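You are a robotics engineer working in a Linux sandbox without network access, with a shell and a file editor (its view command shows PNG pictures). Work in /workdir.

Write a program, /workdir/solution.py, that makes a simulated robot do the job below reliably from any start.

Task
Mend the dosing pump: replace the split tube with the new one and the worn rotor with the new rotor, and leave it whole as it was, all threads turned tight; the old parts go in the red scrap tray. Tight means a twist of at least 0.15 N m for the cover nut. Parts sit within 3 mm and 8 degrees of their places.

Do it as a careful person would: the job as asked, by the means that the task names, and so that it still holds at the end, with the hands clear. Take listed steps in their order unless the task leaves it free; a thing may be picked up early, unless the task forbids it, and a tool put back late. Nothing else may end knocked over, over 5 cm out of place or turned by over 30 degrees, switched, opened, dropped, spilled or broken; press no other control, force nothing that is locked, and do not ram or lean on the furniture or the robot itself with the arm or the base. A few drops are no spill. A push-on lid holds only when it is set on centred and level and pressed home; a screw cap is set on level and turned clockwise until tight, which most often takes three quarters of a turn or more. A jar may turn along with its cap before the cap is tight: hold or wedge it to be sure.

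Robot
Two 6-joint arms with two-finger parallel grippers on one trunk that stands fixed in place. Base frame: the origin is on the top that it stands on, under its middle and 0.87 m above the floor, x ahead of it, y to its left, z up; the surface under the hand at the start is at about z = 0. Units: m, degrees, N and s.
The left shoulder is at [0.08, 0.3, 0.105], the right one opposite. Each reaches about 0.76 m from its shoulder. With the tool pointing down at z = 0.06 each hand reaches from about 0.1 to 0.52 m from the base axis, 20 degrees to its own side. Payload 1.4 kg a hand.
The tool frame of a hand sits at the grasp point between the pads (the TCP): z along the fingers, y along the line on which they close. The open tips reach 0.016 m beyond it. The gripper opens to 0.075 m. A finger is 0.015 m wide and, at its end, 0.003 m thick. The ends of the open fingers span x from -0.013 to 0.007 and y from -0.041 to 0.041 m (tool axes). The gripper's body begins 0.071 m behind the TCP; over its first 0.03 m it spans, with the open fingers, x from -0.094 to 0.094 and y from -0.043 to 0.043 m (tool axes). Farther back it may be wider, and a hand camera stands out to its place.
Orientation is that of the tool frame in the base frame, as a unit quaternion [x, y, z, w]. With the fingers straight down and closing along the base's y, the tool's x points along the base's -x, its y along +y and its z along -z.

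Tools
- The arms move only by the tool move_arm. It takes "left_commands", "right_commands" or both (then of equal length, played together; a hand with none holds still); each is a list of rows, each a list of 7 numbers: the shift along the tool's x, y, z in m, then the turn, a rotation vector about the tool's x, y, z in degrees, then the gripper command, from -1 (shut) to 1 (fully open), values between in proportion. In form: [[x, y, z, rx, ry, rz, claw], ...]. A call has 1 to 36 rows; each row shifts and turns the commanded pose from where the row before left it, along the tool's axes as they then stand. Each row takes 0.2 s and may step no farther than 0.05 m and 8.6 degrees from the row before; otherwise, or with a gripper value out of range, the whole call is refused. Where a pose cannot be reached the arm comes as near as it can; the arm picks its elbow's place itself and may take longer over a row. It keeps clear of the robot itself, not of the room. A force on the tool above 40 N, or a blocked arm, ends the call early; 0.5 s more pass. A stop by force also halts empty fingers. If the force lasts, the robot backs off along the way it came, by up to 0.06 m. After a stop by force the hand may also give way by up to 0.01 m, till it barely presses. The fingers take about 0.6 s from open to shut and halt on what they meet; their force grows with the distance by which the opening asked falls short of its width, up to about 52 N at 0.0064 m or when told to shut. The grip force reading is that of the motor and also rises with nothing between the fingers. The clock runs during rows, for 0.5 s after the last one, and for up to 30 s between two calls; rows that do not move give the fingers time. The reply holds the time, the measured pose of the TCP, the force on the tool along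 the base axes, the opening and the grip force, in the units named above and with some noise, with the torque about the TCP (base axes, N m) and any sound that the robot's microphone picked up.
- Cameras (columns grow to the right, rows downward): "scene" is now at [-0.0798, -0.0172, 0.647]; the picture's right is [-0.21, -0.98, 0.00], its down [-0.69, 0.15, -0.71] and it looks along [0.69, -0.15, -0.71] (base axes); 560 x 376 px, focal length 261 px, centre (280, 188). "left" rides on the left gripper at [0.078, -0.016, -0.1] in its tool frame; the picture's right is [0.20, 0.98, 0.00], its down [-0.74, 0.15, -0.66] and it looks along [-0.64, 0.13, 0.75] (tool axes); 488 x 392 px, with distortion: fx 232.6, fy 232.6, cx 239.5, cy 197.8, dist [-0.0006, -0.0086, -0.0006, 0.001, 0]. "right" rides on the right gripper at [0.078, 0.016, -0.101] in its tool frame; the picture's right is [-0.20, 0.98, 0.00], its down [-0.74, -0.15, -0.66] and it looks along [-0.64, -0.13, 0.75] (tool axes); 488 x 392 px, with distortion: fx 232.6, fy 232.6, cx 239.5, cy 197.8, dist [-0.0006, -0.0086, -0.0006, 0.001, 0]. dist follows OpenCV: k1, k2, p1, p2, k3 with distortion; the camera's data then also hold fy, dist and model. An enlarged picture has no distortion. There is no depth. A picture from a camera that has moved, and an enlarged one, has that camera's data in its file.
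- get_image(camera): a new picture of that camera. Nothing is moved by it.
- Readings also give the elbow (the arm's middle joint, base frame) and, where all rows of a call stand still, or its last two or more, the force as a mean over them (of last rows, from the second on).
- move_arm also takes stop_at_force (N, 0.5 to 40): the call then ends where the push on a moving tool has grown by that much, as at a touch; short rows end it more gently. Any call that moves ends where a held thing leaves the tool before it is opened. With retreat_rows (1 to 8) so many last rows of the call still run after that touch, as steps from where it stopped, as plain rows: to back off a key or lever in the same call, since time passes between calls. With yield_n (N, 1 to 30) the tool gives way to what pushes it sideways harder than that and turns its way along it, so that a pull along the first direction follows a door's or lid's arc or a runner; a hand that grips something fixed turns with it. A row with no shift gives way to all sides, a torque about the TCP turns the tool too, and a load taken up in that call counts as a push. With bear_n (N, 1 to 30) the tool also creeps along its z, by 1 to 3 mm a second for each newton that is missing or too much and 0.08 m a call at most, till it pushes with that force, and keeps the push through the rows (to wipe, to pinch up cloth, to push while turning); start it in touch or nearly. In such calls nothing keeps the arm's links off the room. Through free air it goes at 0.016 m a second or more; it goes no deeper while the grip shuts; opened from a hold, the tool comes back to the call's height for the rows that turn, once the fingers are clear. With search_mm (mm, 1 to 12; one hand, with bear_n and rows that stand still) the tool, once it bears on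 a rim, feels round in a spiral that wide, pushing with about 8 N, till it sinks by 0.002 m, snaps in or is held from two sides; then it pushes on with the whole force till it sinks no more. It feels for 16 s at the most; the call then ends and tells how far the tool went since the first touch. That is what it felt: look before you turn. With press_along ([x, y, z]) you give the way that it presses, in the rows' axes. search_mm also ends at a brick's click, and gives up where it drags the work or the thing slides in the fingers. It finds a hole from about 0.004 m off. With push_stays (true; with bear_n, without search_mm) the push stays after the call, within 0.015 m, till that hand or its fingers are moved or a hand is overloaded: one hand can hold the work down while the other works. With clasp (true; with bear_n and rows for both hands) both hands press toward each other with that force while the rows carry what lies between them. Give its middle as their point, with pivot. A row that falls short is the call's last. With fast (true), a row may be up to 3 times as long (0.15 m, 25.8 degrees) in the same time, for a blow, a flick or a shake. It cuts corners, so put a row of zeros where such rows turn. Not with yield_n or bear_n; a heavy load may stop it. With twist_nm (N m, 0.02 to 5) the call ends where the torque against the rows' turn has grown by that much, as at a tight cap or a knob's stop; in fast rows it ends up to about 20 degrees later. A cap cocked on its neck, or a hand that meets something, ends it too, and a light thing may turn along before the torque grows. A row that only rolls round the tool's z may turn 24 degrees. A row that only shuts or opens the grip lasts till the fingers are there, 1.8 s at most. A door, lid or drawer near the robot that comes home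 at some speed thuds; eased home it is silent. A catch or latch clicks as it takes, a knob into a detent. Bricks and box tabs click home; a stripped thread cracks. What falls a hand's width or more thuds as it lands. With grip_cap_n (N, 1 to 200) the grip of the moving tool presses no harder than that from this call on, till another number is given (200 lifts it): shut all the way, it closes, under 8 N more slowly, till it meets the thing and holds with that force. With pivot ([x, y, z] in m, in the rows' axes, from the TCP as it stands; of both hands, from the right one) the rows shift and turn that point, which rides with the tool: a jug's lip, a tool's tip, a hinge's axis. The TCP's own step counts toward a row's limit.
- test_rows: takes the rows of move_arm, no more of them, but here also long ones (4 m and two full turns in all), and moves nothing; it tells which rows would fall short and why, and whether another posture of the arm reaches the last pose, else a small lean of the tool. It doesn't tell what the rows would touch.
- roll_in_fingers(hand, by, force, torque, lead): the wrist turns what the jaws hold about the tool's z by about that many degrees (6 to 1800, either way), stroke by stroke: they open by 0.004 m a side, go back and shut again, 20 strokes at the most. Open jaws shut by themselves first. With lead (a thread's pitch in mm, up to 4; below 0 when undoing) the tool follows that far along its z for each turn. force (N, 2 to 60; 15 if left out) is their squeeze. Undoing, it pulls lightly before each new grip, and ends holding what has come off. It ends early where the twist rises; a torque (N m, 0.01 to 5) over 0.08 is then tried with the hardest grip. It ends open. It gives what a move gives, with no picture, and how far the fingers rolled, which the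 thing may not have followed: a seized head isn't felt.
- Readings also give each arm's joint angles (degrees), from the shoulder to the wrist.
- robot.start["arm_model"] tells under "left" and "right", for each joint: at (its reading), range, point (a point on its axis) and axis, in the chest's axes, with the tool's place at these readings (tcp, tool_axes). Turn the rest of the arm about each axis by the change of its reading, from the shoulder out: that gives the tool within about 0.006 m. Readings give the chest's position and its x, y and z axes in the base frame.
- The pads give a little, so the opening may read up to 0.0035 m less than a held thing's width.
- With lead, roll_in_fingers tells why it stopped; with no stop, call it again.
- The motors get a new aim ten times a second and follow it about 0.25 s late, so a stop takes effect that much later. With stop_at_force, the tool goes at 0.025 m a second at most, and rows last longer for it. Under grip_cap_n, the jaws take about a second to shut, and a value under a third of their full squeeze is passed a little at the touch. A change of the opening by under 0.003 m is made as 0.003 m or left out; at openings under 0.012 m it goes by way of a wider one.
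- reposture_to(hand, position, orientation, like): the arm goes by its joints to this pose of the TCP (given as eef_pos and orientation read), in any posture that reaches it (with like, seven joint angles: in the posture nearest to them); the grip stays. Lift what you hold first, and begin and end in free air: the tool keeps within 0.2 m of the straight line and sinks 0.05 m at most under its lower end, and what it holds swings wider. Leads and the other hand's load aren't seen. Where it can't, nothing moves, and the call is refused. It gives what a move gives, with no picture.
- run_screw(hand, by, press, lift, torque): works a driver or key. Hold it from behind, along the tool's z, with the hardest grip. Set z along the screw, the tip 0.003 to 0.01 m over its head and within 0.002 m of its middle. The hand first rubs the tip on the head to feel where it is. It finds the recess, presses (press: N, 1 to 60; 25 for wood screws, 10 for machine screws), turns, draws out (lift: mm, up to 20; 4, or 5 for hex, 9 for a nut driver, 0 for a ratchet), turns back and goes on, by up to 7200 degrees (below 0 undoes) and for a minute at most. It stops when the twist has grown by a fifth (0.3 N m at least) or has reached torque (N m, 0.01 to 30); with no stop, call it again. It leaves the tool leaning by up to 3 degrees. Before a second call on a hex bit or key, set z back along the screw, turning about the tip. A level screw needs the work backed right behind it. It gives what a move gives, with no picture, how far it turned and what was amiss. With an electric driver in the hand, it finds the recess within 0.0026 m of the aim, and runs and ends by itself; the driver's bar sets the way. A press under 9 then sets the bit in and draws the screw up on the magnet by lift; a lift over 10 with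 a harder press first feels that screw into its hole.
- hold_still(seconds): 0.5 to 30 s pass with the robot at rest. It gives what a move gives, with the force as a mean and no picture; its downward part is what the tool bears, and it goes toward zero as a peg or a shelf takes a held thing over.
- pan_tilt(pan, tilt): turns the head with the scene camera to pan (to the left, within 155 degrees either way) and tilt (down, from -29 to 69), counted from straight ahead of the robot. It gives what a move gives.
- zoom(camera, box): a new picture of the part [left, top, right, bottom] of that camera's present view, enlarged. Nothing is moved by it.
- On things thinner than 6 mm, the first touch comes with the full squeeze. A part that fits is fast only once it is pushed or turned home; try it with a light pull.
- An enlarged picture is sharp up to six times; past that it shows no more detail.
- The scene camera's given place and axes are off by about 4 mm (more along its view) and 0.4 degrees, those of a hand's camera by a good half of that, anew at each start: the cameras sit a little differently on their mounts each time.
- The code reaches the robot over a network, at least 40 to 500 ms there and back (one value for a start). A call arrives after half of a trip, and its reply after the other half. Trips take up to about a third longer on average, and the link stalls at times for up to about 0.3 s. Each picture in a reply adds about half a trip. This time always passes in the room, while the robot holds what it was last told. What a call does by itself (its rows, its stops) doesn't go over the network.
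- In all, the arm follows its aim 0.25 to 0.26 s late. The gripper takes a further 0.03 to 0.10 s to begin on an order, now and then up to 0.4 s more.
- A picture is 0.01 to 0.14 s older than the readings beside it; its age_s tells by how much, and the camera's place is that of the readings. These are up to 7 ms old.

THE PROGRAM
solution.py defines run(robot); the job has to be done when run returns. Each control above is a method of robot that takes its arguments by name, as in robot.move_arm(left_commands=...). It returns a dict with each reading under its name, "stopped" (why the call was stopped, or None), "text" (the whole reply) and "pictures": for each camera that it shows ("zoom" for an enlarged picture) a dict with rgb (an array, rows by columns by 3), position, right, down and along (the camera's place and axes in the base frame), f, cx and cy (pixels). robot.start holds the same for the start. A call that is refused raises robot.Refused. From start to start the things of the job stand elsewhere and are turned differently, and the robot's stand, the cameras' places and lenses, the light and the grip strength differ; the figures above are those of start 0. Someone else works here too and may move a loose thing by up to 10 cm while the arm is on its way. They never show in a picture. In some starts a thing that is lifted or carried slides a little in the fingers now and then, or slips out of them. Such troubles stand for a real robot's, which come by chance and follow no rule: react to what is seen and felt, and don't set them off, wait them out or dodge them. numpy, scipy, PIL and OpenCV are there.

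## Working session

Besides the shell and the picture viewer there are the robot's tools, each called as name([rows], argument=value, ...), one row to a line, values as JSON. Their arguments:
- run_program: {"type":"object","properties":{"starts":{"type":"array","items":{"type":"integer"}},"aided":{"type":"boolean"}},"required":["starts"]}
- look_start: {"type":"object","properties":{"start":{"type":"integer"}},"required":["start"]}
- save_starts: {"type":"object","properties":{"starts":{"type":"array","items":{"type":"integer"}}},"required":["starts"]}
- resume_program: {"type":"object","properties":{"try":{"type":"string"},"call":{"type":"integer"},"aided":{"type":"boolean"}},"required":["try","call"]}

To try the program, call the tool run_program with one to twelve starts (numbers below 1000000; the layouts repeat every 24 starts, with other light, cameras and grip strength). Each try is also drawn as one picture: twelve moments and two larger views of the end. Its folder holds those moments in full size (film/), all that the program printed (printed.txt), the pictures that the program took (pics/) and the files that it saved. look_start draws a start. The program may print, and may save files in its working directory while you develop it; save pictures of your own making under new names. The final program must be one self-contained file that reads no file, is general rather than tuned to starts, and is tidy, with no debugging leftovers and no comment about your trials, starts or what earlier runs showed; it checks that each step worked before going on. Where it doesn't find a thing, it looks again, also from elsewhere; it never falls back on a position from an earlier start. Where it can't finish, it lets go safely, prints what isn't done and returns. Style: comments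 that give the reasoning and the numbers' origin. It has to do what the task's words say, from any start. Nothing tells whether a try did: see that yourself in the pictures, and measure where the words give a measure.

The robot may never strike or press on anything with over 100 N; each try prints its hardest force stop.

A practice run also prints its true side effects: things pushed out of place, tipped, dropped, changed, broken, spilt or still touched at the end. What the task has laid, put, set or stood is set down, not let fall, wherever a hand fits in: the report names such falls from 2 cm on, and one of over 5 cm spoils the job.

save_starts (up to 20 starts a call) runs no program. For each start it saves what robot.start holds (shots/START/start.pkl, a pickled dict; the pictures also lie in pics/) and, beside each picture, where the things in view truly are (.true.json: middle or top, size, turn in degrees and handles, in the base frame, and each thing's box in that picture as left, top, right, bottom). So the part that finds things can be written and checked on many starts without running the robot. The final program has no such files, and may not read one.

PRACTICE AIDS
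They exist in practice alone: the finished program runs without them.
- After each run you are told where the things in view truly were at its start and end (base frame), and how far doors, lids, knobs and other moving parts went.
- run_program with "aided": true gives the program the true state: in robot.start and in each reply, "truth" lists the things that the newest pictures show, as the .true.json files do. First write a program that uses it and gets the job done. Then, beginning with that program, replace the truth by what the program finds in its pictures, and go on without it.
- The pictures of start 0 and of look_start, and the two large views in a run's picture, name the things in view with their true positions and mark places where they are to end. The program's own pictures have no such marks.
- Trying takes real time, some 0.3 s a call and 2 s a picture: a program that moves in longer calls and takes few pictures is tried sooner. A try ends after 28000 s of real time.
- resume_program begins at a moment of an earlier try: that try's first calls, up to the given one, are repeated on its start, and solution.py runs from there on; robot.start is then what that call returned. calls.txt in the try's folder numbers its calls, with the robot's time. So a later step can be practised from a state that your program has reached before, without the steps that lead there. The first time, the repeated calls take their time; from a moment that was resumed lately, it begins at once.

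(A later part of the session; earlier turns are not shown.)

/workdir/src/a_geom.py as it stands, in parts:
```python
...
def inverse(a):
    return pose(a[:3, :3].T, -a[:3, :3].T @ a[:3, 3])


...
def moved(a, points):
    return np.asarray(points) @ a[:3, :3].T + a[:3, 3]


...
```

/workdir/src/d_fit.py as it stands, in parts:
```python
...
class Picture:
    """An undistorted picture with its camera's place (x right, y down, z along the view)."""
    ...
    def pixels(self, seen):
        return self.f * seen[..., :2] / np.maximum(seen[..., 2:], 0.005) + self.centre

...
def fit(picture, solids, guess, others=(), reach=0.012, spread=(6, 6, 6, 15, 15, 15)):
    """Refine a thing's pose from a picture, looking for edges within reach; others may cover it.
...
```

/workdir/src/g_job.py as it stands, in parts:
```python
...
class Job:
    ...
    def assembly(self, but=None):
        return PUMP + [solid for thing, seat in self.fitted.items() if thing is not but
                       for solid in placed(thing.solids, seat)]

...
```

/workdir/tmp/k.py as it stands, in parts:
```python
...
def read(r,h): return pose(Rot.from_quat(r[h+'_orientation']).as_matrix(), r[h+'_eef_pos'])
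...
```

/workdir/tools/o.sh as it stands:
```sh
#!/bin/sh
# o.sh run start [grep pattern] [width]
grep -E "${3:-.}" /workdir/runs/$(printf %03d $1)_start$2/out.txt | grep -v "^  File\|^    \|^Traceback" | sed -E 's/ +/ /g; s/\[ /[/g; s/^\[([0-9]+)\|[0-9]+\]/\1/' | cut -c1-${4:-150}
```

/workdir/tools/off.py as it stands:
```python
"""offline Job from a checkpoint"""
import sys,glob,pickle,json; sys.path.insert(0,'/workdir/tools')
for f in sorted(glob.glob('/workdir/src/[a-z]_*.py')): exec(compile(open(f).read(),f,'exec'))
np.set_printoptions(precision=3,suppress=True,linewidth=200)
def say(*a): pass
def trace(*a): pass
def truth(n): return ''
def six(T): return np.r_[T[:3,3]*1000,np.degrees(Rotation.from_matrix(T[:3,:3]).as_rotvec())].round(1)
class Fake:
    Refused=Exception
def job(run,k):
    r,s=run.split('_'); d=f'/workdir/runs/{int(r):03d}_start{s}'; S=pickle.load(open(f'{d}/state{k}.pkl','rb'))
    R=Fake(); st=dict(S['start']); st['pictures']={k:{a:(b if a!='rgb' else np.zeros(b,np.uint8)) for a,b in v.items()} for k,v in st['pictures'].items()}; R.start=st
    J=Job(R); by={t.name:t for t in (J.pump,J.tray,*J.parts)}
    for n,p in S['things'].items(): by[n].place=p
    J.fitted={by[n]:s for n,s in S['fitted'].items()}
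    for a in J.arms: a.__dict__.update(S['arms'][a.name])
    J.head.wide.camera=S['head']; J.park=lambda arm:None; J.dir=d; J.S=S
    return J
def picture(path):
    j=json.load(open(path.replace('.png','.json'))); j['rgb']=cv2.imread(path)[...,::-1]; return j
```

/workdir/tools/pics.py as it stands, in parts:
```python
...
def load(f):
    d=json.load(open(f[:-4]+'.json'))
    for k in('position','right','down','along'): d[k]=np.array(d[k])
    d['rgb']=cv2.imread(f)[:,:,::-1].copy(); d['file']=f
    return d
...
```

```bash
cd /workdir; tools/o.sh 34 61 . 200 | sed -n '/STEP 3/,$p' | head -60; cat exp/dev.py | head -120
```

```text
263 === STEP 3 scrap the worn rotor after call 165
263 plan worn rotor right -180 6 6 0.02 [487.1 -291.5 6. -0.1 -0.3 83.2] True
272 #21 look 0.87
272 pump 0.8725 [4.6 -5.3 1.2 -1. -0. 0.1]
278 #22 look 0.82
278 pump 0.8234 [-0.1 -0.9 -1.6 -0.2 -0.4 0.1]
283 #23 look 0.8
283 pump 0.8049 [-0.7 -0.1 -0.2 0. 0.1 0. ]
290 INJECT worn rotor 7 11
294 call 187 move_arm STOP 
294 lifted worn rotor 0.0 0.0 ([0.405, -0.054, 0.058], -94.0, 0)
294 LOST worn rotor ([0.405, -0.054, 0.058], -94.0, 0)
294 MISSED worn rotor check_load < take < move < scrap ([0.405, -0.054, 0.058], -94.0, 0)
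301 shares [0.48, 0.48, 0.48, 0.47, 0.57, 0.53, 0.48, 0.62, 0.47, 0.41, 0.38, 0.48, 0.48, 0.42, 0.41, 0.55]
301 #24 search worn rotor 0.59 [17, 18, 18, 17] 0.62 ([0.431, -0.008, 0.003], 176, 176) ([0.405, -0.054, 0.058], -94.0, 0)
301 shares [0.32, 0.42, 0.36, 0.36, 0.48, 0.42, 0.36, 0.51, 0.44, 0.46, 0.45, 0.47, 0.44, 0.45, 0.45, 0.55]
301 #25 search worn rotor 0.58 [16, 18, 18, 17] 0.55 ([0.344, -0.096, 0.099], -4, 172) ([0.405, -0.054, 0.058], -94.0, 0)
301 shares [0.51, 0.37, 0.44, 0.45, 0.53, 0.39, 0.43, 0.6, 0.51, 0.42, 0.41, 0.49, 0.53, 0.4, 0.42, 0.62]
301 #26 search worn rotor 0.56 [18, 18, 18, 18] 0.62 ([0.359, -0.008, 0.09], -5, 175) ([0.405, -0.054, 0.058], -94.0, 0)
301 shares [0.35, 0.33, 0.37, 0.4, 0.42, 0.36, 0.38, 0.43, 0.47, 0.41, 0.38, 0.52, 0.48, 0.39, 0.37, 0.53]
301 #27 search worn rotor 0.55 [18, 18, 18, 18] 0.53 ([0.372, -0.099, 0.092], -4, 172) ([0.405, -0.054, 0.058], -94.0, 0)
301 shares [0.38, 0.29, 0.4, 0.46, 0.38, 0.3, 0.41, 0.43, 0.43, 0.34, 0.38, 0.41]
301 #28 search worn rotor 0.39 [11, 2, 5, 10] 0.46 ([0.346, -0.107, 0.014], 176, 180) ([0.405, -0.054, 0.058], -94.0, 0)
301 shares [0.47, 0.39, 0.34, 0.5, 0.51, 0.42, 0.4, 0.55]
301 #29 search worn rotor 0.38 [9, 2, 8, 9] 0.55 ([0.348, -0.003, 0.014], -1, 177) ([0.405, -0.054, 0.058], -94.0, 0)
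301 shares [0.27, 0.35, 0.3, 0.28, 0.25, 0.36, 0.33, 0.31, 0.24, 0.32, 0.37, 0.29, 0.19, 0.36, 0.31, 0.35]
301 #30 search worn rotor 0.3 [7, 9, 6, 6] 0.35 ([0.467, -0.078, 0.012], 64, 90) ([0.405, -0.054, 0.058], -94.0, 0)
301 shares [0.32, 0.39, 0.36, 0.39, 0.33, 0.44, 0.39, 0.39, 0.36, 0.56, 0.49, 0.38, 0.41, 0.46, 0.48, 0.37]
301 #31 search worn rotor 0.3 [6, 3, 3, 7] 0.56 ([0.414, -0.06, 0.066], 84, 92) ([0.405, -0.054, 0.058], -94.0, 0)
301 CRASH move:1462 < scrap:1518 < <lambda>:1536 < attempt:1476 < run:1562 Trouble('the worn rotor is out of reach')
301 END ('dosing pump', ([0.399, -0.053, 0.051], -94.0, 0)) ('new tube', ([0.389, 0.175, 0.021], 113.0, 0)) ('new rotor', ([0.386, 0.292, 0.016], 158.0, 0)) ('pump cover', ([0.247, -0.097, 0.023], -94
301 real 1957 cpu 539

import sys, pickle as _pk, time as _tm
np.set_printoptions(precision=2, suppress=True, linewidth=200)
_OUT=open('out.txt','w'); _TR=[]; _ROBOT=[None]
_T0=_tm.time()
def say(*a): print('[%d|%d]'%(_ROBOT[0].last.get('time',0),_tm.time()-_T0),*[round(float(x),4) if isinstance(x,(float,np.floating)) else x for x in a],file=_OUT,flush=True)
def six(T): return np.r_[T[:3,3]*1000,np.degrees(Rotation.from_matrix(T[:3,:3]).as_rotvec())].round(1)
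_SOL={}
def trace(name,p,solids,place,others,*info):
    n=len(_TR); say('#%d'%n,name,*[round(float(i),2) if isinstance(i,(float,np.floating)) else i for i in info])
    pack=lambda L:[([_SOL.setdefault(id(s),(s,(s.paint,s.points.astype(np.float32))))[1] for s in S],T) for S,T in L]
    _TR.append(dict(name=name,pics=[dict(jpg=cv2.imencode('.jpg',p.rgb.astype(np.uint8),[1,95,cv2.IMWRITE_JPEG_SAMPLING_FACTOR,cv2.IMWRITE_JPEG_SAMPLING_FACTOR_444])[1],f=p.f,cx=p.centre[0],cy=p.centre[1],position=p.camera[:3,3],right=p.camera[:3,0],down=p.camera[:3,1],along=p.camera[:3,2])],things=pack([(solids,inverse(p.camera)@place)]),others=pack(p.seen(others))))
def truth(name):
    t=_ROBOT[0].truth.get(name)
    return (t['centre'],t['yaw'],t['tilt']) if t else ''
_JOB=[None]; _SLIPS={}; _RNG=[None]
def inject(s,kw):
    J=_JOB[0]
    if not J or not SLIP: return
    for a in J.arms:
        key=a.name+'_commands'; rows=kw.get(key)
        if rows and a.load and len(rows)>=4 and np.linalg.norm(np.array(rows)[:,:3],axis=1).sum()>0.03 and _SLIPS.get(a.load.name,0)<SLIP[1] and _RNG[0].random()<SLIP[0]*(2 if len(rows)>11 else 1):
            _SLIPS[a.load.name]=_SLIPS.get(a.load.name,0)+1; k=int(_RNG[0].integers(1,len(rows)-1))
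            kw[key]=[r if i<k else r[:6]+[min(1,2*(a.bite+0.008)/OPEN-1)] for i,r in enumerate(rows[:k+4])]; say('INJECT',a.load.name,k,len(rows))
            return key
class Log:
    def __init__(s,robot):
        s.robot=robot; s.start=robot.start; s.Refused=robot.Refused; s.items=[('start',{},s.strip(robot.start))]; s.last=robot.start; s.truth={}; s.see(robot.start)
    def see(s,r):
        for t in r.get('truth',[]): s.truth[t['name']]=t
    def strip(s,r):
        r=dict(r)
        if 'pictures' in r: r['pictures']={k:{a:b for a,b in v.items() if a!='rgb'} for k,v in r['pictures'].items()}
        return r
    def __getattr__(s,n):
        f=getattr(s.robot,n)
        def g(**kw):
            slip=n=='move_arm' and inject(s,kw)
            r=f(**kw)
            if slip:
                s.items.append((n,kw,s.strip(r))); kw={slip:[[0,0,0,0,0,0,-1]]}; r=dict(f(**kw)); r['stopped']='slip'
            s.items.append((n,kw,s.strip(r))); s.see(r)
            if 'left_eef_pos' in r: s.last=r
            extra=[l for l in r['text'].split('\n') if not l.startswith(('time:','left_','right_','chest ','head pan','taken','stops so far')) and 'joints allow a turn' not in l and 'of its own' not in l]
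            if extra or r['stopped']: say('   call',len(s.items)-1,n,'STOP' if r['stopped'] else '',' | '.join(extra))
            return r
        return g
_run=run
def run(robot):
    R=Log(robot); _ROBOT[0]=R; t0=_tm.time()
    try: main(R)
    except Exception:
        import traceback; say('CRASH',' < '.join('%s:%d'%(f.name,f.lineno) for f in traceback.extract_tb(sys.exc_info()[2])[::-1]),repr(sys.exc_info()[1]))
    finally:
        say('real',round(_tm.time()-t0),'cpu',round(_tm.process_time())); _pk.dump(R.items,open('log.pkl','wb')); _pk.dump(_TR,open('trace.pkl','wb'))
```

```bash
cd /workdir; tools/o.sh 34 68 . 200 | sed -n '/STEP 3/,$p' | head -40
```

```text
732 === STEP 3 scrap the worn rotor after call 405
732 plan worn rotor right -180 12 12 0.02 [414.3 -246.5 3.9 0.2 0.1 91. ] True
738 #71 look 0.86
738 pump 0.864 [4.8 -2.4 -0.3 -0.4 -0.3 -0.3]
741 #72 look 0.83
741 pump 0.8317 [-0.9 -0.5 0.8 0.1 -0. 0.2]
743 #73 look 0.82
743 pump 0.8176 [-0.6 -1.1 -0.2 -0.1 -0.3 0.2]
748 INJECT worn rotor 9 11
752 call 421 move_arm STOP 
752 lifted worn rotor 0.0 0.0 ([0.418, -0.062, 0.058], -97.0, 0)
752 LOST worn rotor ([0.418, -0.062, 0.058], -97.0, 0)
752 MISSED worn rotor check_load < take < move < scrap ([0.418, -0.062, 0.058], -97.0, 0)
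760 shares [0.4, 0.47, 0.42, 0.39, 0.5, 0.49, 0.47, 0.49, 0.6, 0.46, 0.4, 0.62, 0.57, 0.54, 0.53, 0.61]
760 #74 search worn rotor 0.59 [16, 16, 17, 15] 0.62 ([0.397, -0.105, 0.053], 174, 174) ([0.418, -0.062, 0.058], -97.0, 0)
760 shares [0.45, 0.48, 0.46, 0.39, 0.51, 0.49, 0.47, 0.53, 0.52, 0.48, 0.51, 0.56, 0.58, 0.51, 0.49, 0.58]
760 #75 search worn rotor 0.59 [18, 18, 18, 17] 0.58 ([0.384, -0.01, 0.089], -6, 5) ([0.418, -0.062, 0.058], -97.0, 0)
760 shares [0.47, 0.49, 0.42, 0.41, 0.52, 0.44, 0.42, 0.49, 0.55, 0.46, 0.45, 0.56, 0.51, 0.47, 0.49, 0.54]
760 #76 search worn rotor 0.55 [18, 18, 18, 18] 0.56 ([0.394, -0.009, 0.071], -6, 175) ([0.418, -0.062, 0.058], -97.0, 0)
760 shares [0.43, 0.4, 0.44, 0.42, 0.44, 0.41, 0.44, 0.46, 0.52, 0.46, 0.41, 0.62, 0.53, 0.43, 0.41, 0.62]
760 #77 search worn rotor 0.55 [18, 18, 18, 18] 0.62 ([0.378, -0.098, 0.09], 175, 173) ([0.418, -0.062, 0.058], -97.0, 0)
760 shares [0.45, 0.39, 0.38, 0.47, 0.53, 0.46, 0.4, 0.5]
760 #78 search worn rotor 0.37 [7, 12, 10, 8] 0.53 ([0.375, -0.003, 0.012], -1, 5) ([0.418, -0.062, 0.058], -97.0, 0)
760 shares [0.39, 0.4, 0.45, 0.42, 0.47, 0.4, 0.42, 0.49, 0.51, 0.44, 0.43, 0.56]
760 #79 search worn rotor 0.34 [9, 12, 8, 9] 0.56 ([0.327, -0.095, 0.064], 172, 176) ([0.418, -0.062, 0.058], -97.0, 0)
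760 shares [0.31, 0.36, 0.36, 0.36, 0.32, 0.37, 0.41, 0.37]
760 #80 search worn rotor 0.32 [4, 6, 7, 5] 0.41 ([0.353, -0.003, 0.015], 86, 87) ([0.418, -0.062, 0.058], -97.0, 0)
760 shares [0.26, 0.38, 0.36, 0.34, 0.28, 0.43, 0.37, 0.41, 0.29, 0.42, 0.43, 0.42, 0.28, 0.44, 0.42, 0.35]
760 #81 search worn rotor 0.31 [7, 11, 10, 5] 0.44 ([0.405, -0.046, 0.086], 172, 92) ([0.418, -0.062, 0.058], -97.0, 0)
760 CRASH move:1462 < scrap:1518 < <lambda>:1536 < attempt:1476 < run:1562 Trouble('the worn rotor is out of reach')
760 END ('dosing pump', ([0.413, -0.062, 0.051], -96.0, 0)) ('new tube', ([0.343, 0.244, 0.021], 3.0, 0)) ('new rotor', ([0.261, 0.202, 0.016], -136.0, 0)) ('pump cover', ([0.255, -0.101, 0.023], -88.
760 real 2344 cpu 655
```

```bash
cd /workdir; cat src/d_fit.py; cat tools/tr.py; cd tools; python3 tr.py 34_61 0.5 4 24 25 26 31
```

```text
# ----------------------------------------------------------------------------------------------
# Fitting a thing's outline to a picture.
# ----------------------------------------------------------------------------------------------

# Each paint has a tone, made of the logarithms of red, green and blue, that is higher in it than in
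# whatever it may lie on, and the two values between which a colour comes to count as that paint.
# Differences of logarithms are ratios, which hold in shade and under any exposure.
PAINTS = {'blue': (lambda r, g, b: b - g, 0.2, 0.45),
          'orange': (lambda r, g, b: g - b, 0.25, 0.45),
          'brown': (lambda r, g, b: g - b, 0.1, 0.25),
          'red': (lambda r, g, b: r - g, 0.6, 0.9),
          'pale': (lambda r, g, b: np.minimum(r, g), 3.9, 4.5),
          'black': (lambda r, g, b: -np.maximum(np.maximum(r, g), b), -4.95, -4.55)}
# The share of a model's outline that lies on edges stays under 0.45 where the thing isn't. Where it
# is, shadows and the models' own errors leave 0.6 to 0.95.
SEEN, CLEAR = 0.5, 0.68


def ramp(value, zero, one):
    return np.clip((value - zero) / (one - zero), 0, 1)


def shade(paint, rgb):
    """A paint's tone in these colours, and from 0 to 1 how much they look like it."""
    formula, zero, one = PAINTS[paint]
    tone = formula(*np.moveaxis(np.log(rgb + 8), -1, 0))
    return tone, ramp(tone, zero, one)


class Picture:
    """An undistorted picture with its camera's place (x right, y down, z along the view)."""

    def __init__(self, data):
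        self.rgb = np.asarray(data['rgb'], np.float32)
        self.f = float(data['f'])
        self.centre = np.array([data['cx'], data['cy']], float)
        self.size = np.array(self.rgb.shape[1::-1])
        u, _, vt = np.linalg.svd(np.array([data['right'], data['down'], data['along']], float).T)
        self.camera = pose(u @ vt, data['position'])
        self.blind = []  # what rides with the camera and covers part of its view

    def pixels(self, seen):
        return self.f * seen[..., :2] / np.maximum(seen[..., 2:], 0.005) + self.centre

    def rays(self, pixels):
        flat = (np.asarray(pixels, float) - self.centre) / self.f
        return unit(np.concatenate([flat, np.ones_like(flat[..., :1])], -1))

    def colours(self, pixels):
        at = (pixels - 0.5).astype(np.float32)
        return cv2.remap(self.rgb, at[..., 0], at[..., 1], cv2.INTER_LINEAR, borderMode=cv2.BORDER_REPLICATE)

    def seen(self, things):
        """(solids, pose) pairs of the base frame as the camera has them, with what rides on it."""
        return [(solids, inverse(self.camera) @ place) for solids, place in things] + self.blind


def first_hit(things, rays):
    """Paint and distance of what each ray meets first among (solids, pose in the camera) pairs."""
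    paint = np.full(len(rays), '', dtype='U12')
    depth = np.full(len(rays), np.inf)
    for solids, place in things:
        eye, turned = inverse(place)[:3, 3], rays @ place[:3, :3]
        for solid in solids:
            which, far = solid.entry(eye, turned)
            nearer = far < depth[which]
            depth[which[nearer]], paint[which[nearer]] = far[nearer], solid.paint
    return paint, depth


def outline(picture, solids, place, others=(), spacing=4.0):
    """Points of a thing at which the picture must show a paint end: their normals and that paint."""
    points, normals, paints = [np.zeros((0, 3))], [np.zeros((0, 2))], []
    for solid in solids:
        seen = moved(place, solid.points)
        if solid.paint == 'hidden' or seen[:, 2].min() < 0.01:
            continue
        flat = picture.pixels(seen)
        ring = cv2.convexHull(flat.astype(np.float32), returnPoints=False)[:, 0]
        ahead = np.roll(ring, -1)
        sides = flat[ahead] - flat[ring]
        length = np.linalg.norm(sides, axis=1)
        ends = np.cumsum(length)
        along = np.arange(spacing / 2, ends[-1], spacing)
        side = np.searchsorted(ends, along)
        share = (1 - (ends[side] - along) / length[side])[:, None]
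        points.append(solid.points[ring[side]] * (1 - share) + solid.points[ahead[side]] * share)
        normals.append(unit(sides[side, ::-1] * (1, -1)))
        paints += [solid.paint] * len(side)
    points, normals, paints = np.vstack(points), np.vstack(normals), np.array(paints, dtype='U12')
    flat = picture.pixels(moved(place, points))
    keep = np.all((flat > 4) & (flat < picture.size - 4), axis=1)
    points, normals, paints, flat = points[keep], normals[keep], paints[keep], flat[keep]
    met, depth = first_hit([(solids, place), *others], picture.rays(np.vstack([flat - 1.5 * normals,
                                                                             flat + 1.5 * normals])))
    inside, beyond = met[:len(flat)], met[len(flat):]
    in_front = depth[len(flat):] > np.linalg.norm(moved(place, points), axis=1) - 2 * MM
    keep = (inside == paints) & (beyond != paints) & (beyond != 'hidden') & in_front
    return points[keep], normals[keep], paints[keep]


def edge_scores(picture, flat, normals, paints, reach):
    """For each whole pixel along each normal: how well a step there fits the paint, and where it is."""
    gap = 3  # blur spreads a step over up to three pixels either way
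    steps = np.arange(-reach - gap, reach + gap + 1)
    along = normals[:, None, ::-1] * (1, -1)
    line = flat[:, None] + steps[None, :, None] * normals[:, None]
    rgb = sum(picture.colours(line + k * along) for k in (-1, 0, 1)) / 3
    slope = np.linalg.norm(gaussian_filter1d(rgb, 0.9, axis=1, order=1, mode='nearest'), axis=2)
    fits = np.full((len(flat), 2 * reach + 1), 0.6, np.float32)  # an edge of no known colour counts less
    for paint in set(paints) & set(PAINTS):
        rows = paints == paint
        tone, like = shade(paint, rgb[rows])
        fits[rows] = like[:, :-2 * gap] * ramp(tone[:, :-2 * gap] - tone[:, 2 * gap:], 0.05, 0.3)
    before, here, after = slope[:, gap - 1:-gap - 1], slope[:, gap:-gap], slope[:, gap + 1:-gap + 1]
    peak = (here >= before) & (here > after)
    fine = 0.5 * (before - after) / np.minimum(before + after - 2 * here, -1e-6)
    return np.where(peak, fits * here / (here + 8), 0), np.clip(fine, -0.5, 0.5) + steps[gap:-gap]


def match(picture, solids, place, others, reach, plain=True):
    """The outline's points, their normals, and the pixel and weight of the best step near each."""
    points, normals, paints = outline(picture, solids, place, others)
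    if len(points) == 0:
        return points, normals, normals, np.zeros(0)
    flat = picture.pixels(moved(place, points))
    score, offset = edge_scores(picture, flat, normals, paints, reach)
    best = np.argmax(score * np.exp(-0.5 * (offset / reach) ** 2), axis=1)
    rows = np.arange(len(points))
    weight = ramp(score[rows, best], 0.06, 0.35) * (plain | np.isin(paints, list(PAINTS)))
    return points, normals, flat + offset[rows, best, None] * normals, weight


def residuals(picture, place, points, normals, found):
    """Pixels from each point to its edge, and how they change as the thing turns and shifts."""
    seen = moved(place, points)
    miss = np.sum((found - picture.pixels(seen)) * normals, axis=1)
    push = np.c_[normals, -np.sum(normals * seen[:, :2], axis=1) / seen[:, 2]] * picture.f / seen[:, 2:]
    push = push @ place[:3, :3]
    return miss, np.c_[np.cross(points, push), push]


def vote(picture, solids, place, others, reach, spins=(0,), nearer=(0,)):
    """Slide the outline within reach to where most of it meets fitting edges: that share and pose."""
    points, normals, paints = outline(picture, solids, place, others, spacing=6.0)
    if len(points) < 10:
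        return 0.0, place
    seen = moved(place, points)
    flat, middle = picture.pixels(seen), seen.mean(0)
    span = reach * picture.f / middle[2]
    wide = int(1.7 * span) + 1
    score = edge_scores(picture, flat, normals, paints, wide)[0]
    score = gaussian_filter1d(np.minimum(score, 0.5), max(1.0, span / 16), axis=1)
    slides = np.array(list(product(np.linspace(-span, span, 25), repeat=2)))
    across = slides @ normals.T + wide + 0.5
    best = (0.0, place)
    for spin, closer in product(spins, nearer):
        about = pose(Rotation.from_rotvec(np.radians(spin) * unit(middle)).as_matrix(), closer * unit(middle))
        start = np.sum((picture.pixels(moved(about, seen)) - flat) * normals, axis=1)
        votes = score[np.arange(len(flat)), np.clip((start + across).astype(int), 0, 2 * wide)].mean(1)
        if votes.max() > best[0]:
            best = (votes.max(), shift(*slides[votes.argmax()] * middle[2] / picture.f) @ about @ place)
    return best


def snap(picture, solids, place, guess, others, reach, prior, plain=True):
    """Pull the outline onto the edges within a reach that shrinks to four pixels or 1 mm, the models' own error."""
    pixels = picture.f / np.linalg.norm(place[:3, 3])
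    span, least, share, settled = reach * pixels, max(4.0, MM * pixels), 0.0, 0
    while settled < 2:
        span = max(least, span)
        points, normals, found, weight = match(picture, solids, place, others, int(span), plain)
        if weight.sum() < 8:
            return place, 0.0
        for _ in range(5):
            back = inverse(place) @ guess
            miss, slopes = residuals(picture, place, points, normals, found)
            scale = span / 4
            trust = slopes.T * (weight / (1 + (miss / scale) ** 2) ** 2 / (2 * scale) ** 2)
            pull = trust @ miss + prior @ np.r_[Rotation.from_matrix(back[:3, :3]).as_rotvec(), back[:3, 3]]
            step = np.linalg.solve(prior + trust @ slopes, pull)
            place = place @ pose(Rotation.from_rotvec(step[:3]).as_matrix(), step[3:])
        share = float(np.mean((np.abs(miss) < 0.375 * least) * ramp(weight, 0, 0.5)))
        settled += span == least
        span *= 0.65
    return place, share


def fit(picture, solids, guess, others=(), reach=0.012, spread=(6, 6, 6, 15, 15, 15)):
    """Refine a thing's pose from a picture, looking for edges within reach; others may cover it.

    spread tells how far the guess may be off (degrees about, and mm along, the base's axes).
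    Returns the pose and the share of its outline that lies on edges.
    """
    axes = np.kron(np.eye(2), guess[:3, :3])
    prior = axes.T @ np.diag(1 / np.r_[np.radians(spread[:3]), np.array(spread[3:]) * MM] ** 2) @ axes
    place = guess = inverse(picture.camera) @ guess
    others, steps = picture.seen(others), np.linspace(-1, 1, 5)
    while reach > 4 * MM:
        place = vote(picture, solids, place, others, reach, steps * min(6, 300 * reach), steps * reach / 2)[1]
        reach *= 0.4
    # Plain edges run side by side a few millimetres apart and can catch the wrong line, while those
    # of a known colour can't. So try with and without them, and start afresh while that still gains.
    best = snap(picture, solids, place, guess, others, 3 * MM, prior)
    for wide in (10 * MM, 6 * MM, 8 * MM):
        rough = snap(picture, solids, best[0], guess, others, wide, prior, plain=False)[0]
        again = snap(picture, solids, rough, guess, others, 3 * MM, prior)
        gain = again[1] - best[1]
        best = max(best, again, key=lambda result: result[1])
        if gain < 0.02 and best[1] > 0.7:
            break
    return rigid(picture.camera @ best[0]), best[1]


class Eye:
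    """A camera that takes enlarged pictures of places in the base frame."""

    def __init__(self, robot, name):
        self.robot, self.name = robot, name
        self.wide = Picture(robot.start['pictures'][name])

    def camera(self):
        return self.wide.camera

    def photo(self, points, margin):
        seen = moved(inverse(self.camera()), points)
        flat = self.wide.pixels(seen)
        pad = self.wide.f * margin / np.median(np.linalg.norm(seen, axis=1))
        low = np.clip(flat.min(0) - pad, 0, self.wide.size - 40)
        high = np.clip(flat.max(0) + pad, low + 40, self.wide.size)
        reply = self.robot.zoom(camera=self.name, box=[int(v) for v in (*low, *high)])
        picture = Picture(reply['pictures']['zoom'])
        picture.camera = self.camera()
        return picture
#!/usr/bin/env python3
"""tr.py run scale ncols ids... : draw traced fits (id or id:picture; suffix r = raw)"""
import sys,glob; sys.path.insert(0,'/workdir/tools')
from dims import *
def rundir(r): return sorted(glob.glob(f'/workdir/runs/{int(r.split("_")[0]):03d}_start{r.split("_")[1] if "_" in r else "*"}'))[0]
def unpack(L): return [([Solid(p,x/MM) for p,x in S],T) for S,T in L]
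def loadtr(r):
    TR=pickle.load(open(rundir(r)+'/trace.pkl','rb'))
    for t in TR:
        for p in t['pics']:
            if 'jpg' in p: p['rgb']=cv2.imdecode(p['jpg'],1)
    return TR
if __name__=='__main__':
    TR=loadtr(sys.argv[1]); sc=float(sys.argv[2]); ims=[]
    for a in sys.argv[4:]:
        raw=a.endswith('r'); a=a.rstrip('r'); t=TR[int(a.split(':')[0])]
        for k,p in enumerate(t['pics']):
            if ':' in a and k!=int(a.split(':')[1]): continue
            im=draw(Picture(p),[] if raw else unpack(t['things']),unpack(t['others']),sc)
            cv2.putText(im,a+' '+t['name'],(3,12),0,0.45,(255,255,0),1); ims.append(im)
    sheet(ims,int(sys.argv[3]))
```

View /workdir/tmp/m.png

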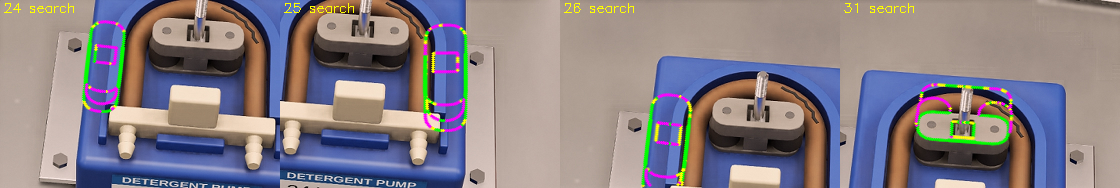

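```bash
cd /workdir; for d in runs/*; do if [ -f $d/out.txt ]; then if ! grep -q INJECT $d/out.txt; then grep -H -E "LOST" $d/out.txt | cut -c1-140; fi; fi; done | tail -40; echo; ls -d runs/*/out.txt | wc -l; for d in runs/*; do if [ -f $d/out.txt ] && ! grep -q INJECT $d/out.txt && grep -q "STEP 9" $d/out.txt && grep -q "STEP 1" $d/out.txt; then echo $d; fi; done | wc -l; cat src/c_models.py
```

```text
runs/023_start74/out.txt:[232|414] LOST pump cover ([0.32, -0.07, 0.069], -62.0, 0)
runs/023_start77/out.txt:[326|528] LOST new tube ([0.417, 0.243, 0.021], -164.0, 0)
runs/023_start77/out.txt:[416|655] LOST new rotor ([0.27, 0.071, 0.016], 87.0, 98)
runs/027_start130/out.txt:[590|929] LOST cover nut ([0.431, 0.147, 0.013], -69.0, 0)
runs/032_start45/out.txt:[144|368] LOST cover nut ([0.249, -0.154, 0.009], -96.0, 0)
runs/032_start47/out.txt:[205|437] LOST pump cover ([0.269, -0.015, 0.095], -112.0, 18)
runs/033_start184/out.txt:[652|1078] LOST pump cover ([0.532, -0.132, 0.023], -93.0, 0)
runs/033_start190/out.txt:[579|881] LOST new rotor ([0.276, 0.186, 0.014], -84.0, 14)

119
53


# ----------------------------------------------------------------------------------------------
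# The pump and its parts, with sizes measured from close pictures. All of them have their origin
# at the bottom of the pump's axis; x runs along the tube's bar and y from the bar to the bend.
# Paints named in PAINTS are told by their colour, 'hidden' only covers up what lies behind it,
# and any other paint shows as an edge of whatever colour.
# ----------------------------------------------------------------------------------------------

def housing():
    # The body's lower edge is lost in its own shadow, and a label breaks up its front.
    solids = [slab('blue', (-60, 60), (-76, 64), (8, 46), 6, 6), slab('hidden', (-60, 60), (-76, 64), (4, 14), 6, 0),
              block('hidden', (-41, 41), (-76.3, -75), (10, 36)), block('plate', (-82, 82), (-57.4, 49.2), (0, 4.5))]
    solids += [disc('bolt', x, y, 4.1, (8.2, 8.5)) for x, y in product((-71, 71), (-48, 38))]
    cuts = list(zip(horseshoe(40.6, -45, 10), horseshoe(46.7, -45, 10)))
    for near, far in zip(cuts, cuts[1:]):
        for paint, heights in (('blue', (45, 58.9)), ('crest', (58.9, 59))):
            solids.append(Solid(paint, [(x, y, z) for (x, y), z in product(near + far, heights)]))
    for x, y in (((45, 49), (-63, -46)), ((-49, -45), (-63, -46)), ((-18, 18), (-62, -58.2))):
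        solids += [block('blue', x, y, (45, 53.6)), block('crest', x, y, (53.6, 53.7))]
    # The shaft mirrors the body; only its shoulder and the thread on top of it are bright.
    shoulder = [(x * r, y * r, z) for x, y, (r, z) in product((-1, 1), (-1, 1), ((5.45, 65.5), (3.5, 68)))]
    return solids + [block('blue', (-5.45, 5.45), (-5.45, 5.45), (45, 65.5)), Solid('pale', shoulder),
                     disc('hidden', 0, 0, 3, (68, 89)), disc('pale', 0, 0, 3, (89, 101.5), 1)]


def cassette(hose):
    """The tube on its bar, with a tab to hold it by and two barbs."""
    path = [(x, y, 6) for x, y in [(33.5, -48), *horseshoe(33.5, -6, 15), (-33.5, -48)]]
    solids = [slab('pale', (-44, 44), (-57, -46), (0, 14), 1.5, 1.5),
              slab('pale', (-13, 13), (-57, -46), (10, 36), 2, 2), *pipe(hose, path, [6] * len(path))]
    for x, (ys, radii) in product((-33.5, 33.5), (((-74, -68), (3, 4.6)), ((-68, -62), (3.4, 4.6)),
                                                  ((-62, -54), (3.4, 3.4)))):
        solids += pipe('pale', [(x, y, 7) for y in ys], radii)
    return solids


def rotor(paint, rollers):
    """Two plates on a hub with a square hole, and a roller between them at either end."""
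    solids = [slab(paint, (-25, 25), (-10, 10), (14, 24), 8, 0.9), slab(paint, (-25, 25), (-10, 10), (0, 3), 8, 0.9),
              block(paint, (-7.6, 7.6), (-10, 10), (1, 20)), block('hole', (-6, 6), (-6, 6), (-0.05, 0.1)),
              block('hole', (-6, 6), (-6, 6), (23.9, 24.05))]
    for x in (-17, 17):
        solids += [disc('pin', x, 0, 2.5, (23.7, 24.1)), disc(rollers, x, 0, 9, (3, 14))]
    return solids


def hood():
    """The clear cover with its blue knob; of the skirt only the two ends show as edges."""
    return [Solid('glass', [(x, y, z) for (x, y), z in product(horseshoe(51, -42, 6), (28, 31))]),
            block('glass', (48, 51), (-42, -32), (0, 29)), block('glass', (-51, -48), (-42, -32), (0, 29)),
            disc('blue', 0, 0, 19, (31, 45), 0.5), disc('hole', 0, 0, 3.6, (44.7, 45.05))]


def fingers(width, paint):
    """Both fingers in the tool frame, as two wedges each, and the gripper's body behind them."""
    solids = [block('hidden', (-30, 6), (-90, 90), (-80, -37))]
    for side in (1, -1):
        cuts = [[(x, side * (width / MM / 2 + y), z) for x in xs for y in (0, thick)]
                for xs, thick, z in (((-5.1, 6.7), 2.9, 14.8), ((-26.2, 6.5), 7.7, -12.1), ((-42, 6.8), 24.6, -53.7))]
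        solids += [Solid(paint, cuts[0] + cuts[1]), Solid(paint, cuts[1] + cuts[2])]
    return solids


PUMP = housing()
NEW_TUBE, OLD_TUBE = cassette('pale'), cassette('brown')
NEW_ROTOR, OLD_ROTOR = rotor('orange', 'pale'), rotor('worn', 'black')
COVER = hood()
NUT = [Solid('black', corners([disc('', 0, 0, 14.7, (0, 15), 0.5), disc('', 0, 0, 13, (17, 17.95))]) / MM),
       disc('black top', 0, 0, 13, (17.9, 18)), disc('hole', 0, 0, 3.4, (-0.05, 0.1))]
TRAY = [Solid('red', corners([slab('', (-80, 80), (-108.5, 108.5), (28, 32), 13, 1.5),
                              slab('', (-77, 77), (-106.5, 106.5), (0, 4), 6, 1.5)]) / MM)]
TRAY_FLOOR = np.array([0.075, 0.104])  # half its length and width
DECK = shift(z=0.046)
NUT_SEAT = shift(z=0.091)
```

```bash
cd /workdir; for d in runs/*; do if [ -f $d/out.txt ]; then grep -H -E "LOST" $d/out.txt | sed -E 's/runs\///; s/\/out.txt:\[[0-9]+\|[0-9]+\]//' | cut -c1-100; fi; done | grep -E "worn|split" | tail -60
```

```text
024_start100 LOST split tube ([0.307, -0.07, 0.073], -82.0, 18)
024_start77 LOST split tube ([0.242, -0.008, 0.077], -107.0, 0)
024_start96 LOST split tube ([0.36, -0.172, 0.039], 28.0, 20)
024_start99 LOST worn rotor ([0.429, -0.167, 0.012], 165.0, 0)
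024_start99 LOST split tube ([0.469, -0.296, 0.021], -92.0, 0)
026_start101 LOST split tube ([0.212, -0.008, 0.063], -112.0, 0)
026_start104 LOST worn rotor ([0.281, -0.045, 0.058], -81.0, 0)
026_start105 LOST split tube ([0.214, 0.007, 0.067], -107.0, 5)
026_start96 LOST split tube ([0.36, -0.175, 0.039], 27.0, 20)
026_start97 LOST worn rotor ([0.458, -0.219, 0.014], -46.0, 90)
026_start97 LOST split tube ([0.354, -0.015, 0.063], -105.0, 0)
026_start98 LOST worn rotor ([0.314, -0.092, 0.065], -32.0, 18)
026_start99 LOST worn rotor ([0.434, -0.16, 0.012], -172.0, 0)
026_start99 LOST split tube ([0.396, -0.276, 0.021], 99.0, 0)
034_start60 LOST split tube ([0.381, -0.197, 0.042], 167.0, 27)
034_start61 LOST worn rotor ([0.405, -0.054, 0.058], -94.0, 0)
034_start63 LOST worn rotor ([0.406, -0.231, 0.016], 92.0, 0)
034_start63 LOST split tube ([0.329, -0.05, 0.073], -94.0, 10)
034_start67 LOST worn rotor ([0.267, 0.005, 0.058], -76.0, 0)
034_start68 LOST worn rotor ([0.418, -0.062, 0.058], -97.0, 0)
034_start69 LOST split tube ([0.294, -0.002, 0.063], -104.0, 0)
```

```bash
cd /workdir/tools; cat > q20.py <<'E'
from off import *
import re
def loadtr(d):
    TR=pickle.load(open(d+'/trace.pkl','rb'))
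    return TR
for run,k,name in (('34_61',3,'worn rotor'),('34_68',3,'worn rotor'),('34_67',3,'worn rotor'),('34_63',3,'worn rotor'),('26_104',3,'worn rotor'),('26_98',3,'worn rotor'),('26_99',3,'worn rotor'),('34_69',4,'split tube'),('34_63',4,'split tube'),('34_60',4,'split tube'),('26_101',4,'split tube'),('26_105',4,'split tube'),('26_96',4,'split tube')):
    J=job(run,k); thing={t.name:t for t in J.parts}[name]; seat=J.fitted.pop(thing)
    TR=loadtr(J.dir); out=open(J.dir+'/out.txt').read()
    print(run,re.findall('LOST '+name+'.*',out)[:1], six(J.pump.place))
    for i in [int(x) for x in re.findall(r'#(\d+) search '+name,out)]:
        p=dict(TR[i]['pics'][0]); p['rgb']=cv2.imdecode(p['jpg'],1); P=Picture(p)
        guess=J.pump.place@seat
        fl=P.pixels(moved(inverse(P.camera)@guess,thing.points))
        inside=np.mean(np.all((fl>0)&(fl<P.size),axis=1))
        if inside<0.7: continue
        res=[fit(P,thing.solids,guess,[(J.assembly(),J.pump.place)],0.012,sp) for sp in ((1,1,6,8,8,2),(10,10,10,8,8,6))]
        print('   ',i,round(inside,2),[(round(s,2),six(inverse(guess)@pl).tolist()) for pl,s in res])
E
OMP_NUM_THREADS=1 python3 q20.py
```

```text
34_61 ['LOST worn rotor ([0.405, -0.054, 0.058], -94.0, 0)'] [399.5 -58.3   0.4  -0.   -0.2 -94.3]
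    24 1.0 [(0.88, [-0.2, -1.0, 2.0, -0.3, 0.0, 0.5]), (0.9, [-0.2, -2.5, 3.7, -0.4, -0.1, 0.4])]
    25 1.0 [(0.88, [-0.3, -1.0, 2.0, -0.3, 0.1, 0.4]), (0.9, [-0.3, -2.5, 3.7, -0.5, -0.0, 0.4])]
    26 1.0 [(0.89, [-0.2, -1.0, 2.0, -0.3, 0.0, 0.4]), (0.91, [-0.2, -2.4, 3.7, -0.4, -0.1, 0.4])]
    27 1.0 [(0.87, [-0.3, -0.9, 2.0, -0.2, 0.1, 0.5]), (0.89, [-0.3, -2.3, 3.6, -0.3, -0.1, 0.4])]
    30 0.8 [(0.86, [-0.3, 0.1, 0.9, 0.2, 0.3, 0.8]), (0.86, [-0.4, -0.7, 1.9, 0.3, 0.4, 0.9])]
    31 1.0 [(0.86, [-0.3, -0.8, 1.8, -0.2, 0.1, 0.5]), (0.88, [-0.3, -2.2, 3.5, -0.3, 0.0, 0.5])]
34_68 ['LOST worn rotor ([0.418, -0.062, 0.058], -97.0, 0)'] [421.  -59.1  -1.8   0.   -0.2 -95.9]
    74 1.0 [(0.9, [-0.2, -0.5, -0.0, -0.2, 0.1, -0.9]), (0.9, [-0.2, -0.5, -0.1, -0.4, 0.1, -0.9])]
    75 1.0 [(0.89, [-0.2, -0.5, -0.0, -0.2, 0.2, -0.8]), (0.88, [-0.2, -0.4, -0.1, -0.3, 0.2, -0.8])]
    76 1.0 [(0.89, [-0.2, -0.5, 0.0, -0.1, 0.1, -0.8]), (0.89, [-0.2, -0.5, 0.0, -0.2, 0.2, -0.7])]
    77 1.0 [(0.89, [-0.2, -0.4, -0.1, -0.2, 0.1, -0.8]), (0.9, [-0.2, -0.3, -0.2, -0.3, 0.2, -0.8])]
    81 1.0 [(0.88, [-0.2, -0.4, -0.1, -0.2, 0.1, -0.8]), (0.88, [-0.2, -0.3, -0.3, -0.4, 0.2, -0.8])]
34_67 ['LOST worn rotor ([0.267, 0.005, 0.058], -76.0, 0)'] [268.1  11.9  -1.1   0.1  -0.  -76.5]
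    26 0.98 [(0.91, [-0.1, -0.2, -0.3, -0.1, 0.1, 0.1]), (0.85, [-0.1, 0.1, -0.9, -0.0, 0.2, 0.2])]
    27 1.0 [(0.9, [-0.2, -0.2, -0.4, -0.1, 0.2, 0.2]), (0.9, [-0.2, 0.1, -0.9, -0.2, 0.3, 0.3])]
    28 1.0 [(0.9, [-0.1, -0.2, -0.4, -0.1, 0.1, 0.2]), (0.91, [-0.1, 0.1, -0.9, -0.2, 0.2, 0.2])]
    29 1.0 [(0.91, [-0.2, -0.2, -0.4, -0.1, 0.1, 0.2]), (0.91, [-0.2, 0.1, -0.9, -0.2, 0.2, 0.2])]
    33 1.0 [(0.9, [-0.1, -0.1, -0.5, -0.1, 0.1, 0.1]), (0.9, [-0.1, 0.2, -1.1, -0.2, 0.3, 0.2])]
34_63 ['LOST worn rotor ([0.406, -0.231, 0.016], 92.0, 0)'] [340.6 -49.6  -1.    0.   -0.  -86. ]
26_104 ['LOST worn rotor ([0.281, -0.045, 0.058], -81.0, 0)'] [289.3 -40.7   0.1   0.1  -0.  -78.6]
    28 1.0 [(0.89, [-2.2, -3.9, 1.0, -0.0, -0.2, -2.1]), (0.86, [-2.3, -4.4, 2.0, 0.2, -0.4, -2.2])]
    29 0.99 [(0.88, [-2.2, -3.8, 0.9, -0.0, -0.2, -2.0]), (0.86, [-2.3, -4.3, 1.8, 0.2, -0.3, -2.1])]
    30 1.0 [(0.89, [-2.2, -3.9, 1.0, -0.1, -0.3, -2.1]), (0.89, [-2.3, -4.5, 2.1, 0.1, -0.4, -2.2])]
    31 1.0 [(0.9, [-2.2, -3.9, 1.0, -0.0, -0.2, -2.1]), (0.84, [-2.3, -4.2, 1.9, 0.4, -0.4, -2.1])]
    33 1.0 [(0.92, [-2.2, -3.9, 1.0, -0.1, -0.2, -2.1]), (0.9, [-2.3, -4.4, 2.0, 0.1, -0.3, -2.1])]
26_98 ['LOST worn rotor ([0.314, -0.092, 0.065], -32.0, 18)'] [322.5 -61.8  -0.2   0.1   0.3 -60.4]
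    50 0.79 [(0.29, [2.1, -15.6, -0.1, -0.2, 0.0, 0.9]), (0.32, [3.3, -10.4, -3.5, 7.5, 3.1, 2.5])]
    51 1.0 [(0.36, [-1.1, 6.3, 0.1, 0.0, 0.2, -2.4]), (0.31, [-4.7, 1.4, -0.7, -4.8, 2.1, 1.1])]
    52 1.0 [(0.35, [-7.8, 8.8, 0.1, -0.0, -0.1, 3.2]), (0.35, [-7.8, 5.8, -1.2, -3.6, -1.4, -0.4])]
26_99 ['LOST worn rotor ([0.434, -0.16, 0.012], -172.0, 0)'] [376.1 -66.1   6.1   0.1  -0.2 -93. ]
34_69 ['LOST split tube ([0.294, -0.002, 0.063], -104.0, 0)'] [ 309.4   -4.3    2.1    0.2   -0.1 -103.8]
    30 0.98 [(0.76, [-0.3, -0.2, 0.8, 0.1, 0.0, 0.1]), (0.76, [-0.3, -0.4, 1.1, 0.1, 0.0, 0.1])]
34_63 ['LOST split tube ([0.329, -0.05, 0.073], -94.0, 10)'] [340.6 -49.6  -1.    0.   -0.  -86. ]
    34 1.0 [(0.54, [13.7, 7.6, 2.6, 0.0, -1.0, -7.6]), (0.97, [13.3, 3.9, 8.8, 3.2, -10.3, -7.4])]
34_60 ['LOST split tube ([0.381, -0.197, 0.042], 167.0, 27)'] [ 350.3  -60.9    2.1    0.2   -0.  -113.1]
26_101 ['LOST split tube ([0.212, -0.008, 0.063], -112.0, 0)'] [ 223.9  -11.6    0.5    0.     0.1 -112.1]
    45 0.97 [(0.91, [-0.2, 1.5, -5.5, -0.8, -0.4, -0.0]), (0.97, [-0.6, 2.9, -8.0, -0.4, -0.4, -0.1])]
    46 1.0 [(0.93, [-0.2, 1.4, -5.3, -0.8, -0.4, -0.0]), (0.93, [-0.7, 3.0, -8.2, -0.4, -0.4, -0.1])]
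    47 1.0 [(0.93, [-0.3, 1.7, -5.7, -0.8, -0.4, -0.0]), (0.94, [-0.8, 3.1, -8.3, -0.4, -0.4, -0.1])]
    48 0.75 [(0.82, [-0.0, 0.9, -4.4, -0.9, -0.1, -0.1]), (0.95, [-0.6, 3.0, -8.1, -0.4, -0.5, -0.0])]
26_105 ['LOST split tube ([0.214, 0.007, 0.067], -107.0, 5)'] [ 232.6    6.     0.5    0.1   -0.1 -105.8]
    54 0.96 [(0.74, [-0.5, 0.3, 2.4, -2.5, 0.8, -1.4]), (0.87, [-0.4, -1.4, 3.3, -5.0, 1.1, -1.2])]
    55 1.0 [(0.77, [-0.7, 0.6, 2.4, -2.3, 0.9, -1.3]), (0.91, [-0.4, -1.5, 3.5, -5.0, 1.3, -1.1])]
    56 1.0 [(0.71, [-0.8, 1.0, 1.5, -1.9, 0.4, -1.2]), (0.89, [-0.5, -1.4, 3.3, -5.0, 1.2, -1.2])]
26_96 ['LOST split tube ([0.36, -0.175, 0.039], 27.0, 20)'] [329.4 -56.6   0.    0.1   0.  -63.4]
```

```bash
cd /workdir; tools/o.sh 34 70 . 170 | sed -n '/INJECT/,$p' | head -70
```

```text
238 INJECT pump cover 3 10
242 call 148 move_arm STOP 
242 LOST pump cover ([0.407, -0.014, 0.041], -109.0, 26)
242 MISSED pump cover check_load < carry < set_down < move < lay_by < take_off ([0.407, -0.014, 0.041], -109.0, 26)
249 shares [0.44, 0.45, 0.51, 0.5]
249 #19 search pump cover 0.58 [36] 0.51 ([0.295, -0.007, 0.066], -123, 1) ([0.407, -0.014, 0.041], -109.0, 26)
249 shares [0.34, 0.45, 0.36, 0.36]
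249 #20 search pump cover 0.51 [36] 0.45 ([0.414, -0.015, 0.031], 72, 25) ([0.407, -0.014, 0.041], -109.0, 26)
249 shares [0.26, 0.29, 0.29, 0.27]
249 #21 search pump cover 0.51 [27] 0.26 ([0.444, -0.018, 0.025], -92, 0) ([0.407, -0.014, 0.041], -109.0, 26)
249 shares [0.29, 0.32, 0.28, 0.38]
249 #22 search pump cover 0.37 [35] 0.38 ([0.288, 0.007, 0.096], -28, 7) ([0.407, -0.014, 0.041], -109.0, 26)
249 shares [0.22, 0.26, 0.29, 0.27]
249 #23 search pump cover 0.32 [36] 0.29 ([0.341, -0.046, 0.082], -122, 4) ([0.407, -0.014, 0.041], -109.0, 26)
249 shares [0.33, 0.37]
249 #24 search pump cover 0.24 [36] 0.33 ([0.647, 0.002, 0.025], -4, 0) ([0.407, -0.014, 0.041], -109.0, 26)
249 shares [0.34, 0.35, 0.29, 0.28]
249 #25 search pump cover 0.24 [36] 0.34 ([0.305, -0.058, 0.024], 147, 0) ([0.407, -0.014, 0.041], -109.0, 26)
249 shares [0.34, 0.35, 0.36, 0.33]
249 #26 search pump cover 0.2 [33] 0.34 ([0.349, -0.005, 0.024], 88, 0) ([0.407, -0.014, 0.041], -109.0, 26)
249 plan pump cover right -250 25 24 0.038 [545.5 -92.3 0. -0. -0. -92.9] True
488 #27 look 0.62
488 #28 look 0.45
488 sight pump cover 0.6235 [-1.4 3.6 -8.5 -0.9 0.6 0.4]
494 #29 look 0.49
494 #30 look 0.51
494 sight pump cover 0.4899 [-1.1 1. -1.5 0. 0.2 -0.1]
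494 MISSED pump cover sight < reach_round < move < lay_by < take_off ([0.407, -0.014, 0.041], -109.0, 26)
502 shares [0.44, 0.5, 0.5, 0.51]
502 #31 search pump cover 0.79 [36] 0.51 ([0.263, -0.017, 0.109], -33, 2) ([0.407, -0.014, 0.041], -109.0, 26)
502 shares [0.36, 0.36, 0.35, 0.4]
502 #32 search pump cover 0.56 [36] 0.36 ([0.353, 0.01, 0.025], 58, 0) ([0.407, -0.014, 0.041], -109.0, 26)
502 shares [0.33, 0.39, 0.35, 0.32]
502 #33 search pump cover 0.54 [36] 0.39 ([0.399, -0.022, 0.033], -127, 6) ([0.407, -0.014, 0.041], -109.0, 26)
502 shares [0.38, 0.43, 0.41, 0.42]
502 #34 search pump cover 0.47 [34] 0.43 ([0.288, 0.016, 0.028], 61, 4) ([0.407, -0.014, 0.041], -109.0, 26)
502 shares [0.26, 0.31, 0.29, 0.26]
502 #35 search pump cover 0.41 [32] 0.31 ([0.427, -0.018, 0.026], 158, 6) ([0.407, -0.014, 0.041], -109.0, 26)
502 shares [0.34, 0.36, 0.29, 0.27]
502 #36 search pump cover 0.38 [36] 0.34 ([0.305, -0.058, 0.024], 147, 0) ([0.407, -0.014, 0.041], -109.0, 26)
502 shares [0.31, 0.33]
502 #37 search pump cover 0.3 [36] 0.31 ([0.235, -0.025, 0.024], -90, 0) ([0.407, -0.014, 0.041], -109.0, 26)
502 shares [0.33, 0.39]
502 #38 search pump cover 0.27 [36] 0.39 ([0.254, 0.042, 0.022], 58, 4) ([0.407, -0.014, 0.041], -109.0, 26)
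502 plan pump cover right 90 26 24 0.038 [542.6 -108.8 0. 0. 0. -32.6] True
717 #39 look 0.54
717 #40 look 0.49
717 sight pump cover 0.538 [17.8 -3.9 -20.4 -0. 1.4 0.7]
721 #41 look 0.42
721 #42 look 0.49
721 sight pump cover 0.4937 [7.1 -4.1 -14.5 -0.9 -0.4 -0.4]
721 MISSED pump cover sight < reach_round < move < lay_by < take_off ([0.407, -0.014, 0.041], -109.0, 26)
728 shares [0.44, 0.51, 0.5, 0.5]
728 #43 search pump cover 0.79 [36] 0.51 ([0.323, -0.006, 0.022], -125, 7) ([0.407, -0.014, 0.041], -109.0, 26)
728 shares [0.36, 0.35, 0.35, 0.37]
728 #44 search pump cover 0.54 [36] 0.36 ([0.354, 0.01, 0.024], 57, 0) ([0.407, -0.014, 0.041], -109.0, 26)
728 shares [0.32, 0.38, 0.36, 0.32]
728 #45 search pump cover 0.51 [36] 0.38 ([0.399, -0.022, 0.032], -127, 6) ([0.407, -0.014, 0.041], -109.0, 26)
728 shares [0.42, 0.42, 0.44, 0.43]
728 #46 search pump cover 0.47 [35] 0.42 ([0.288, 0.017, 0.025], 59, 0) ([0.407, -0.014, 0.041], -109.0, 26)
728 shares [0.33, 0.34, 0.34, 0.27]
728 #47 search pump cover 0.38 [36] 0.33 ([0.307, -0.056, 0.024], 149, 0) ([0.407, -0.014, 0.041], -109.0, 26)
728 shares [0.26, 0.29, 0.29, 0.25]
728 #48 search pump cover 0.35 [32] 0.26 ([0.424, -0.01, 0.024], -20, 0) ([0.407, -0.014, 0.041], -109.0, 26)
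728 shares [0.32, 0.32]
728 #49 search pump cover 0.31 [36] 0.32 ([0.235, -0.024, 0.025], -90, 0) ([0.407, -0.014, 0.041], -109.0, 26)
728 shares [0.3, 0.32]
728 #50 search pump cover 0.26 [36] 0.3 ([0.245, 0.053, 0.025], 57, 0) ([0.407, -0.014, 0.041], -109.0, 26)
728 CRASH move:1462 < lay_by:1509 < take_off:1515 < <lambda>:1535 < attempt:1476 < run:1562 Trouble('the pump cover is out of reach')
728 END ('dosing pump', ([0.304, -0.005, 0.051], -122.0, 0)) ('new tube', ([0.485, 0.319, 0.021], -123.0, 0)) ('new rotor', ([0.335, 0.308, 0.016], -95.0, 0)) ('pump cove
```

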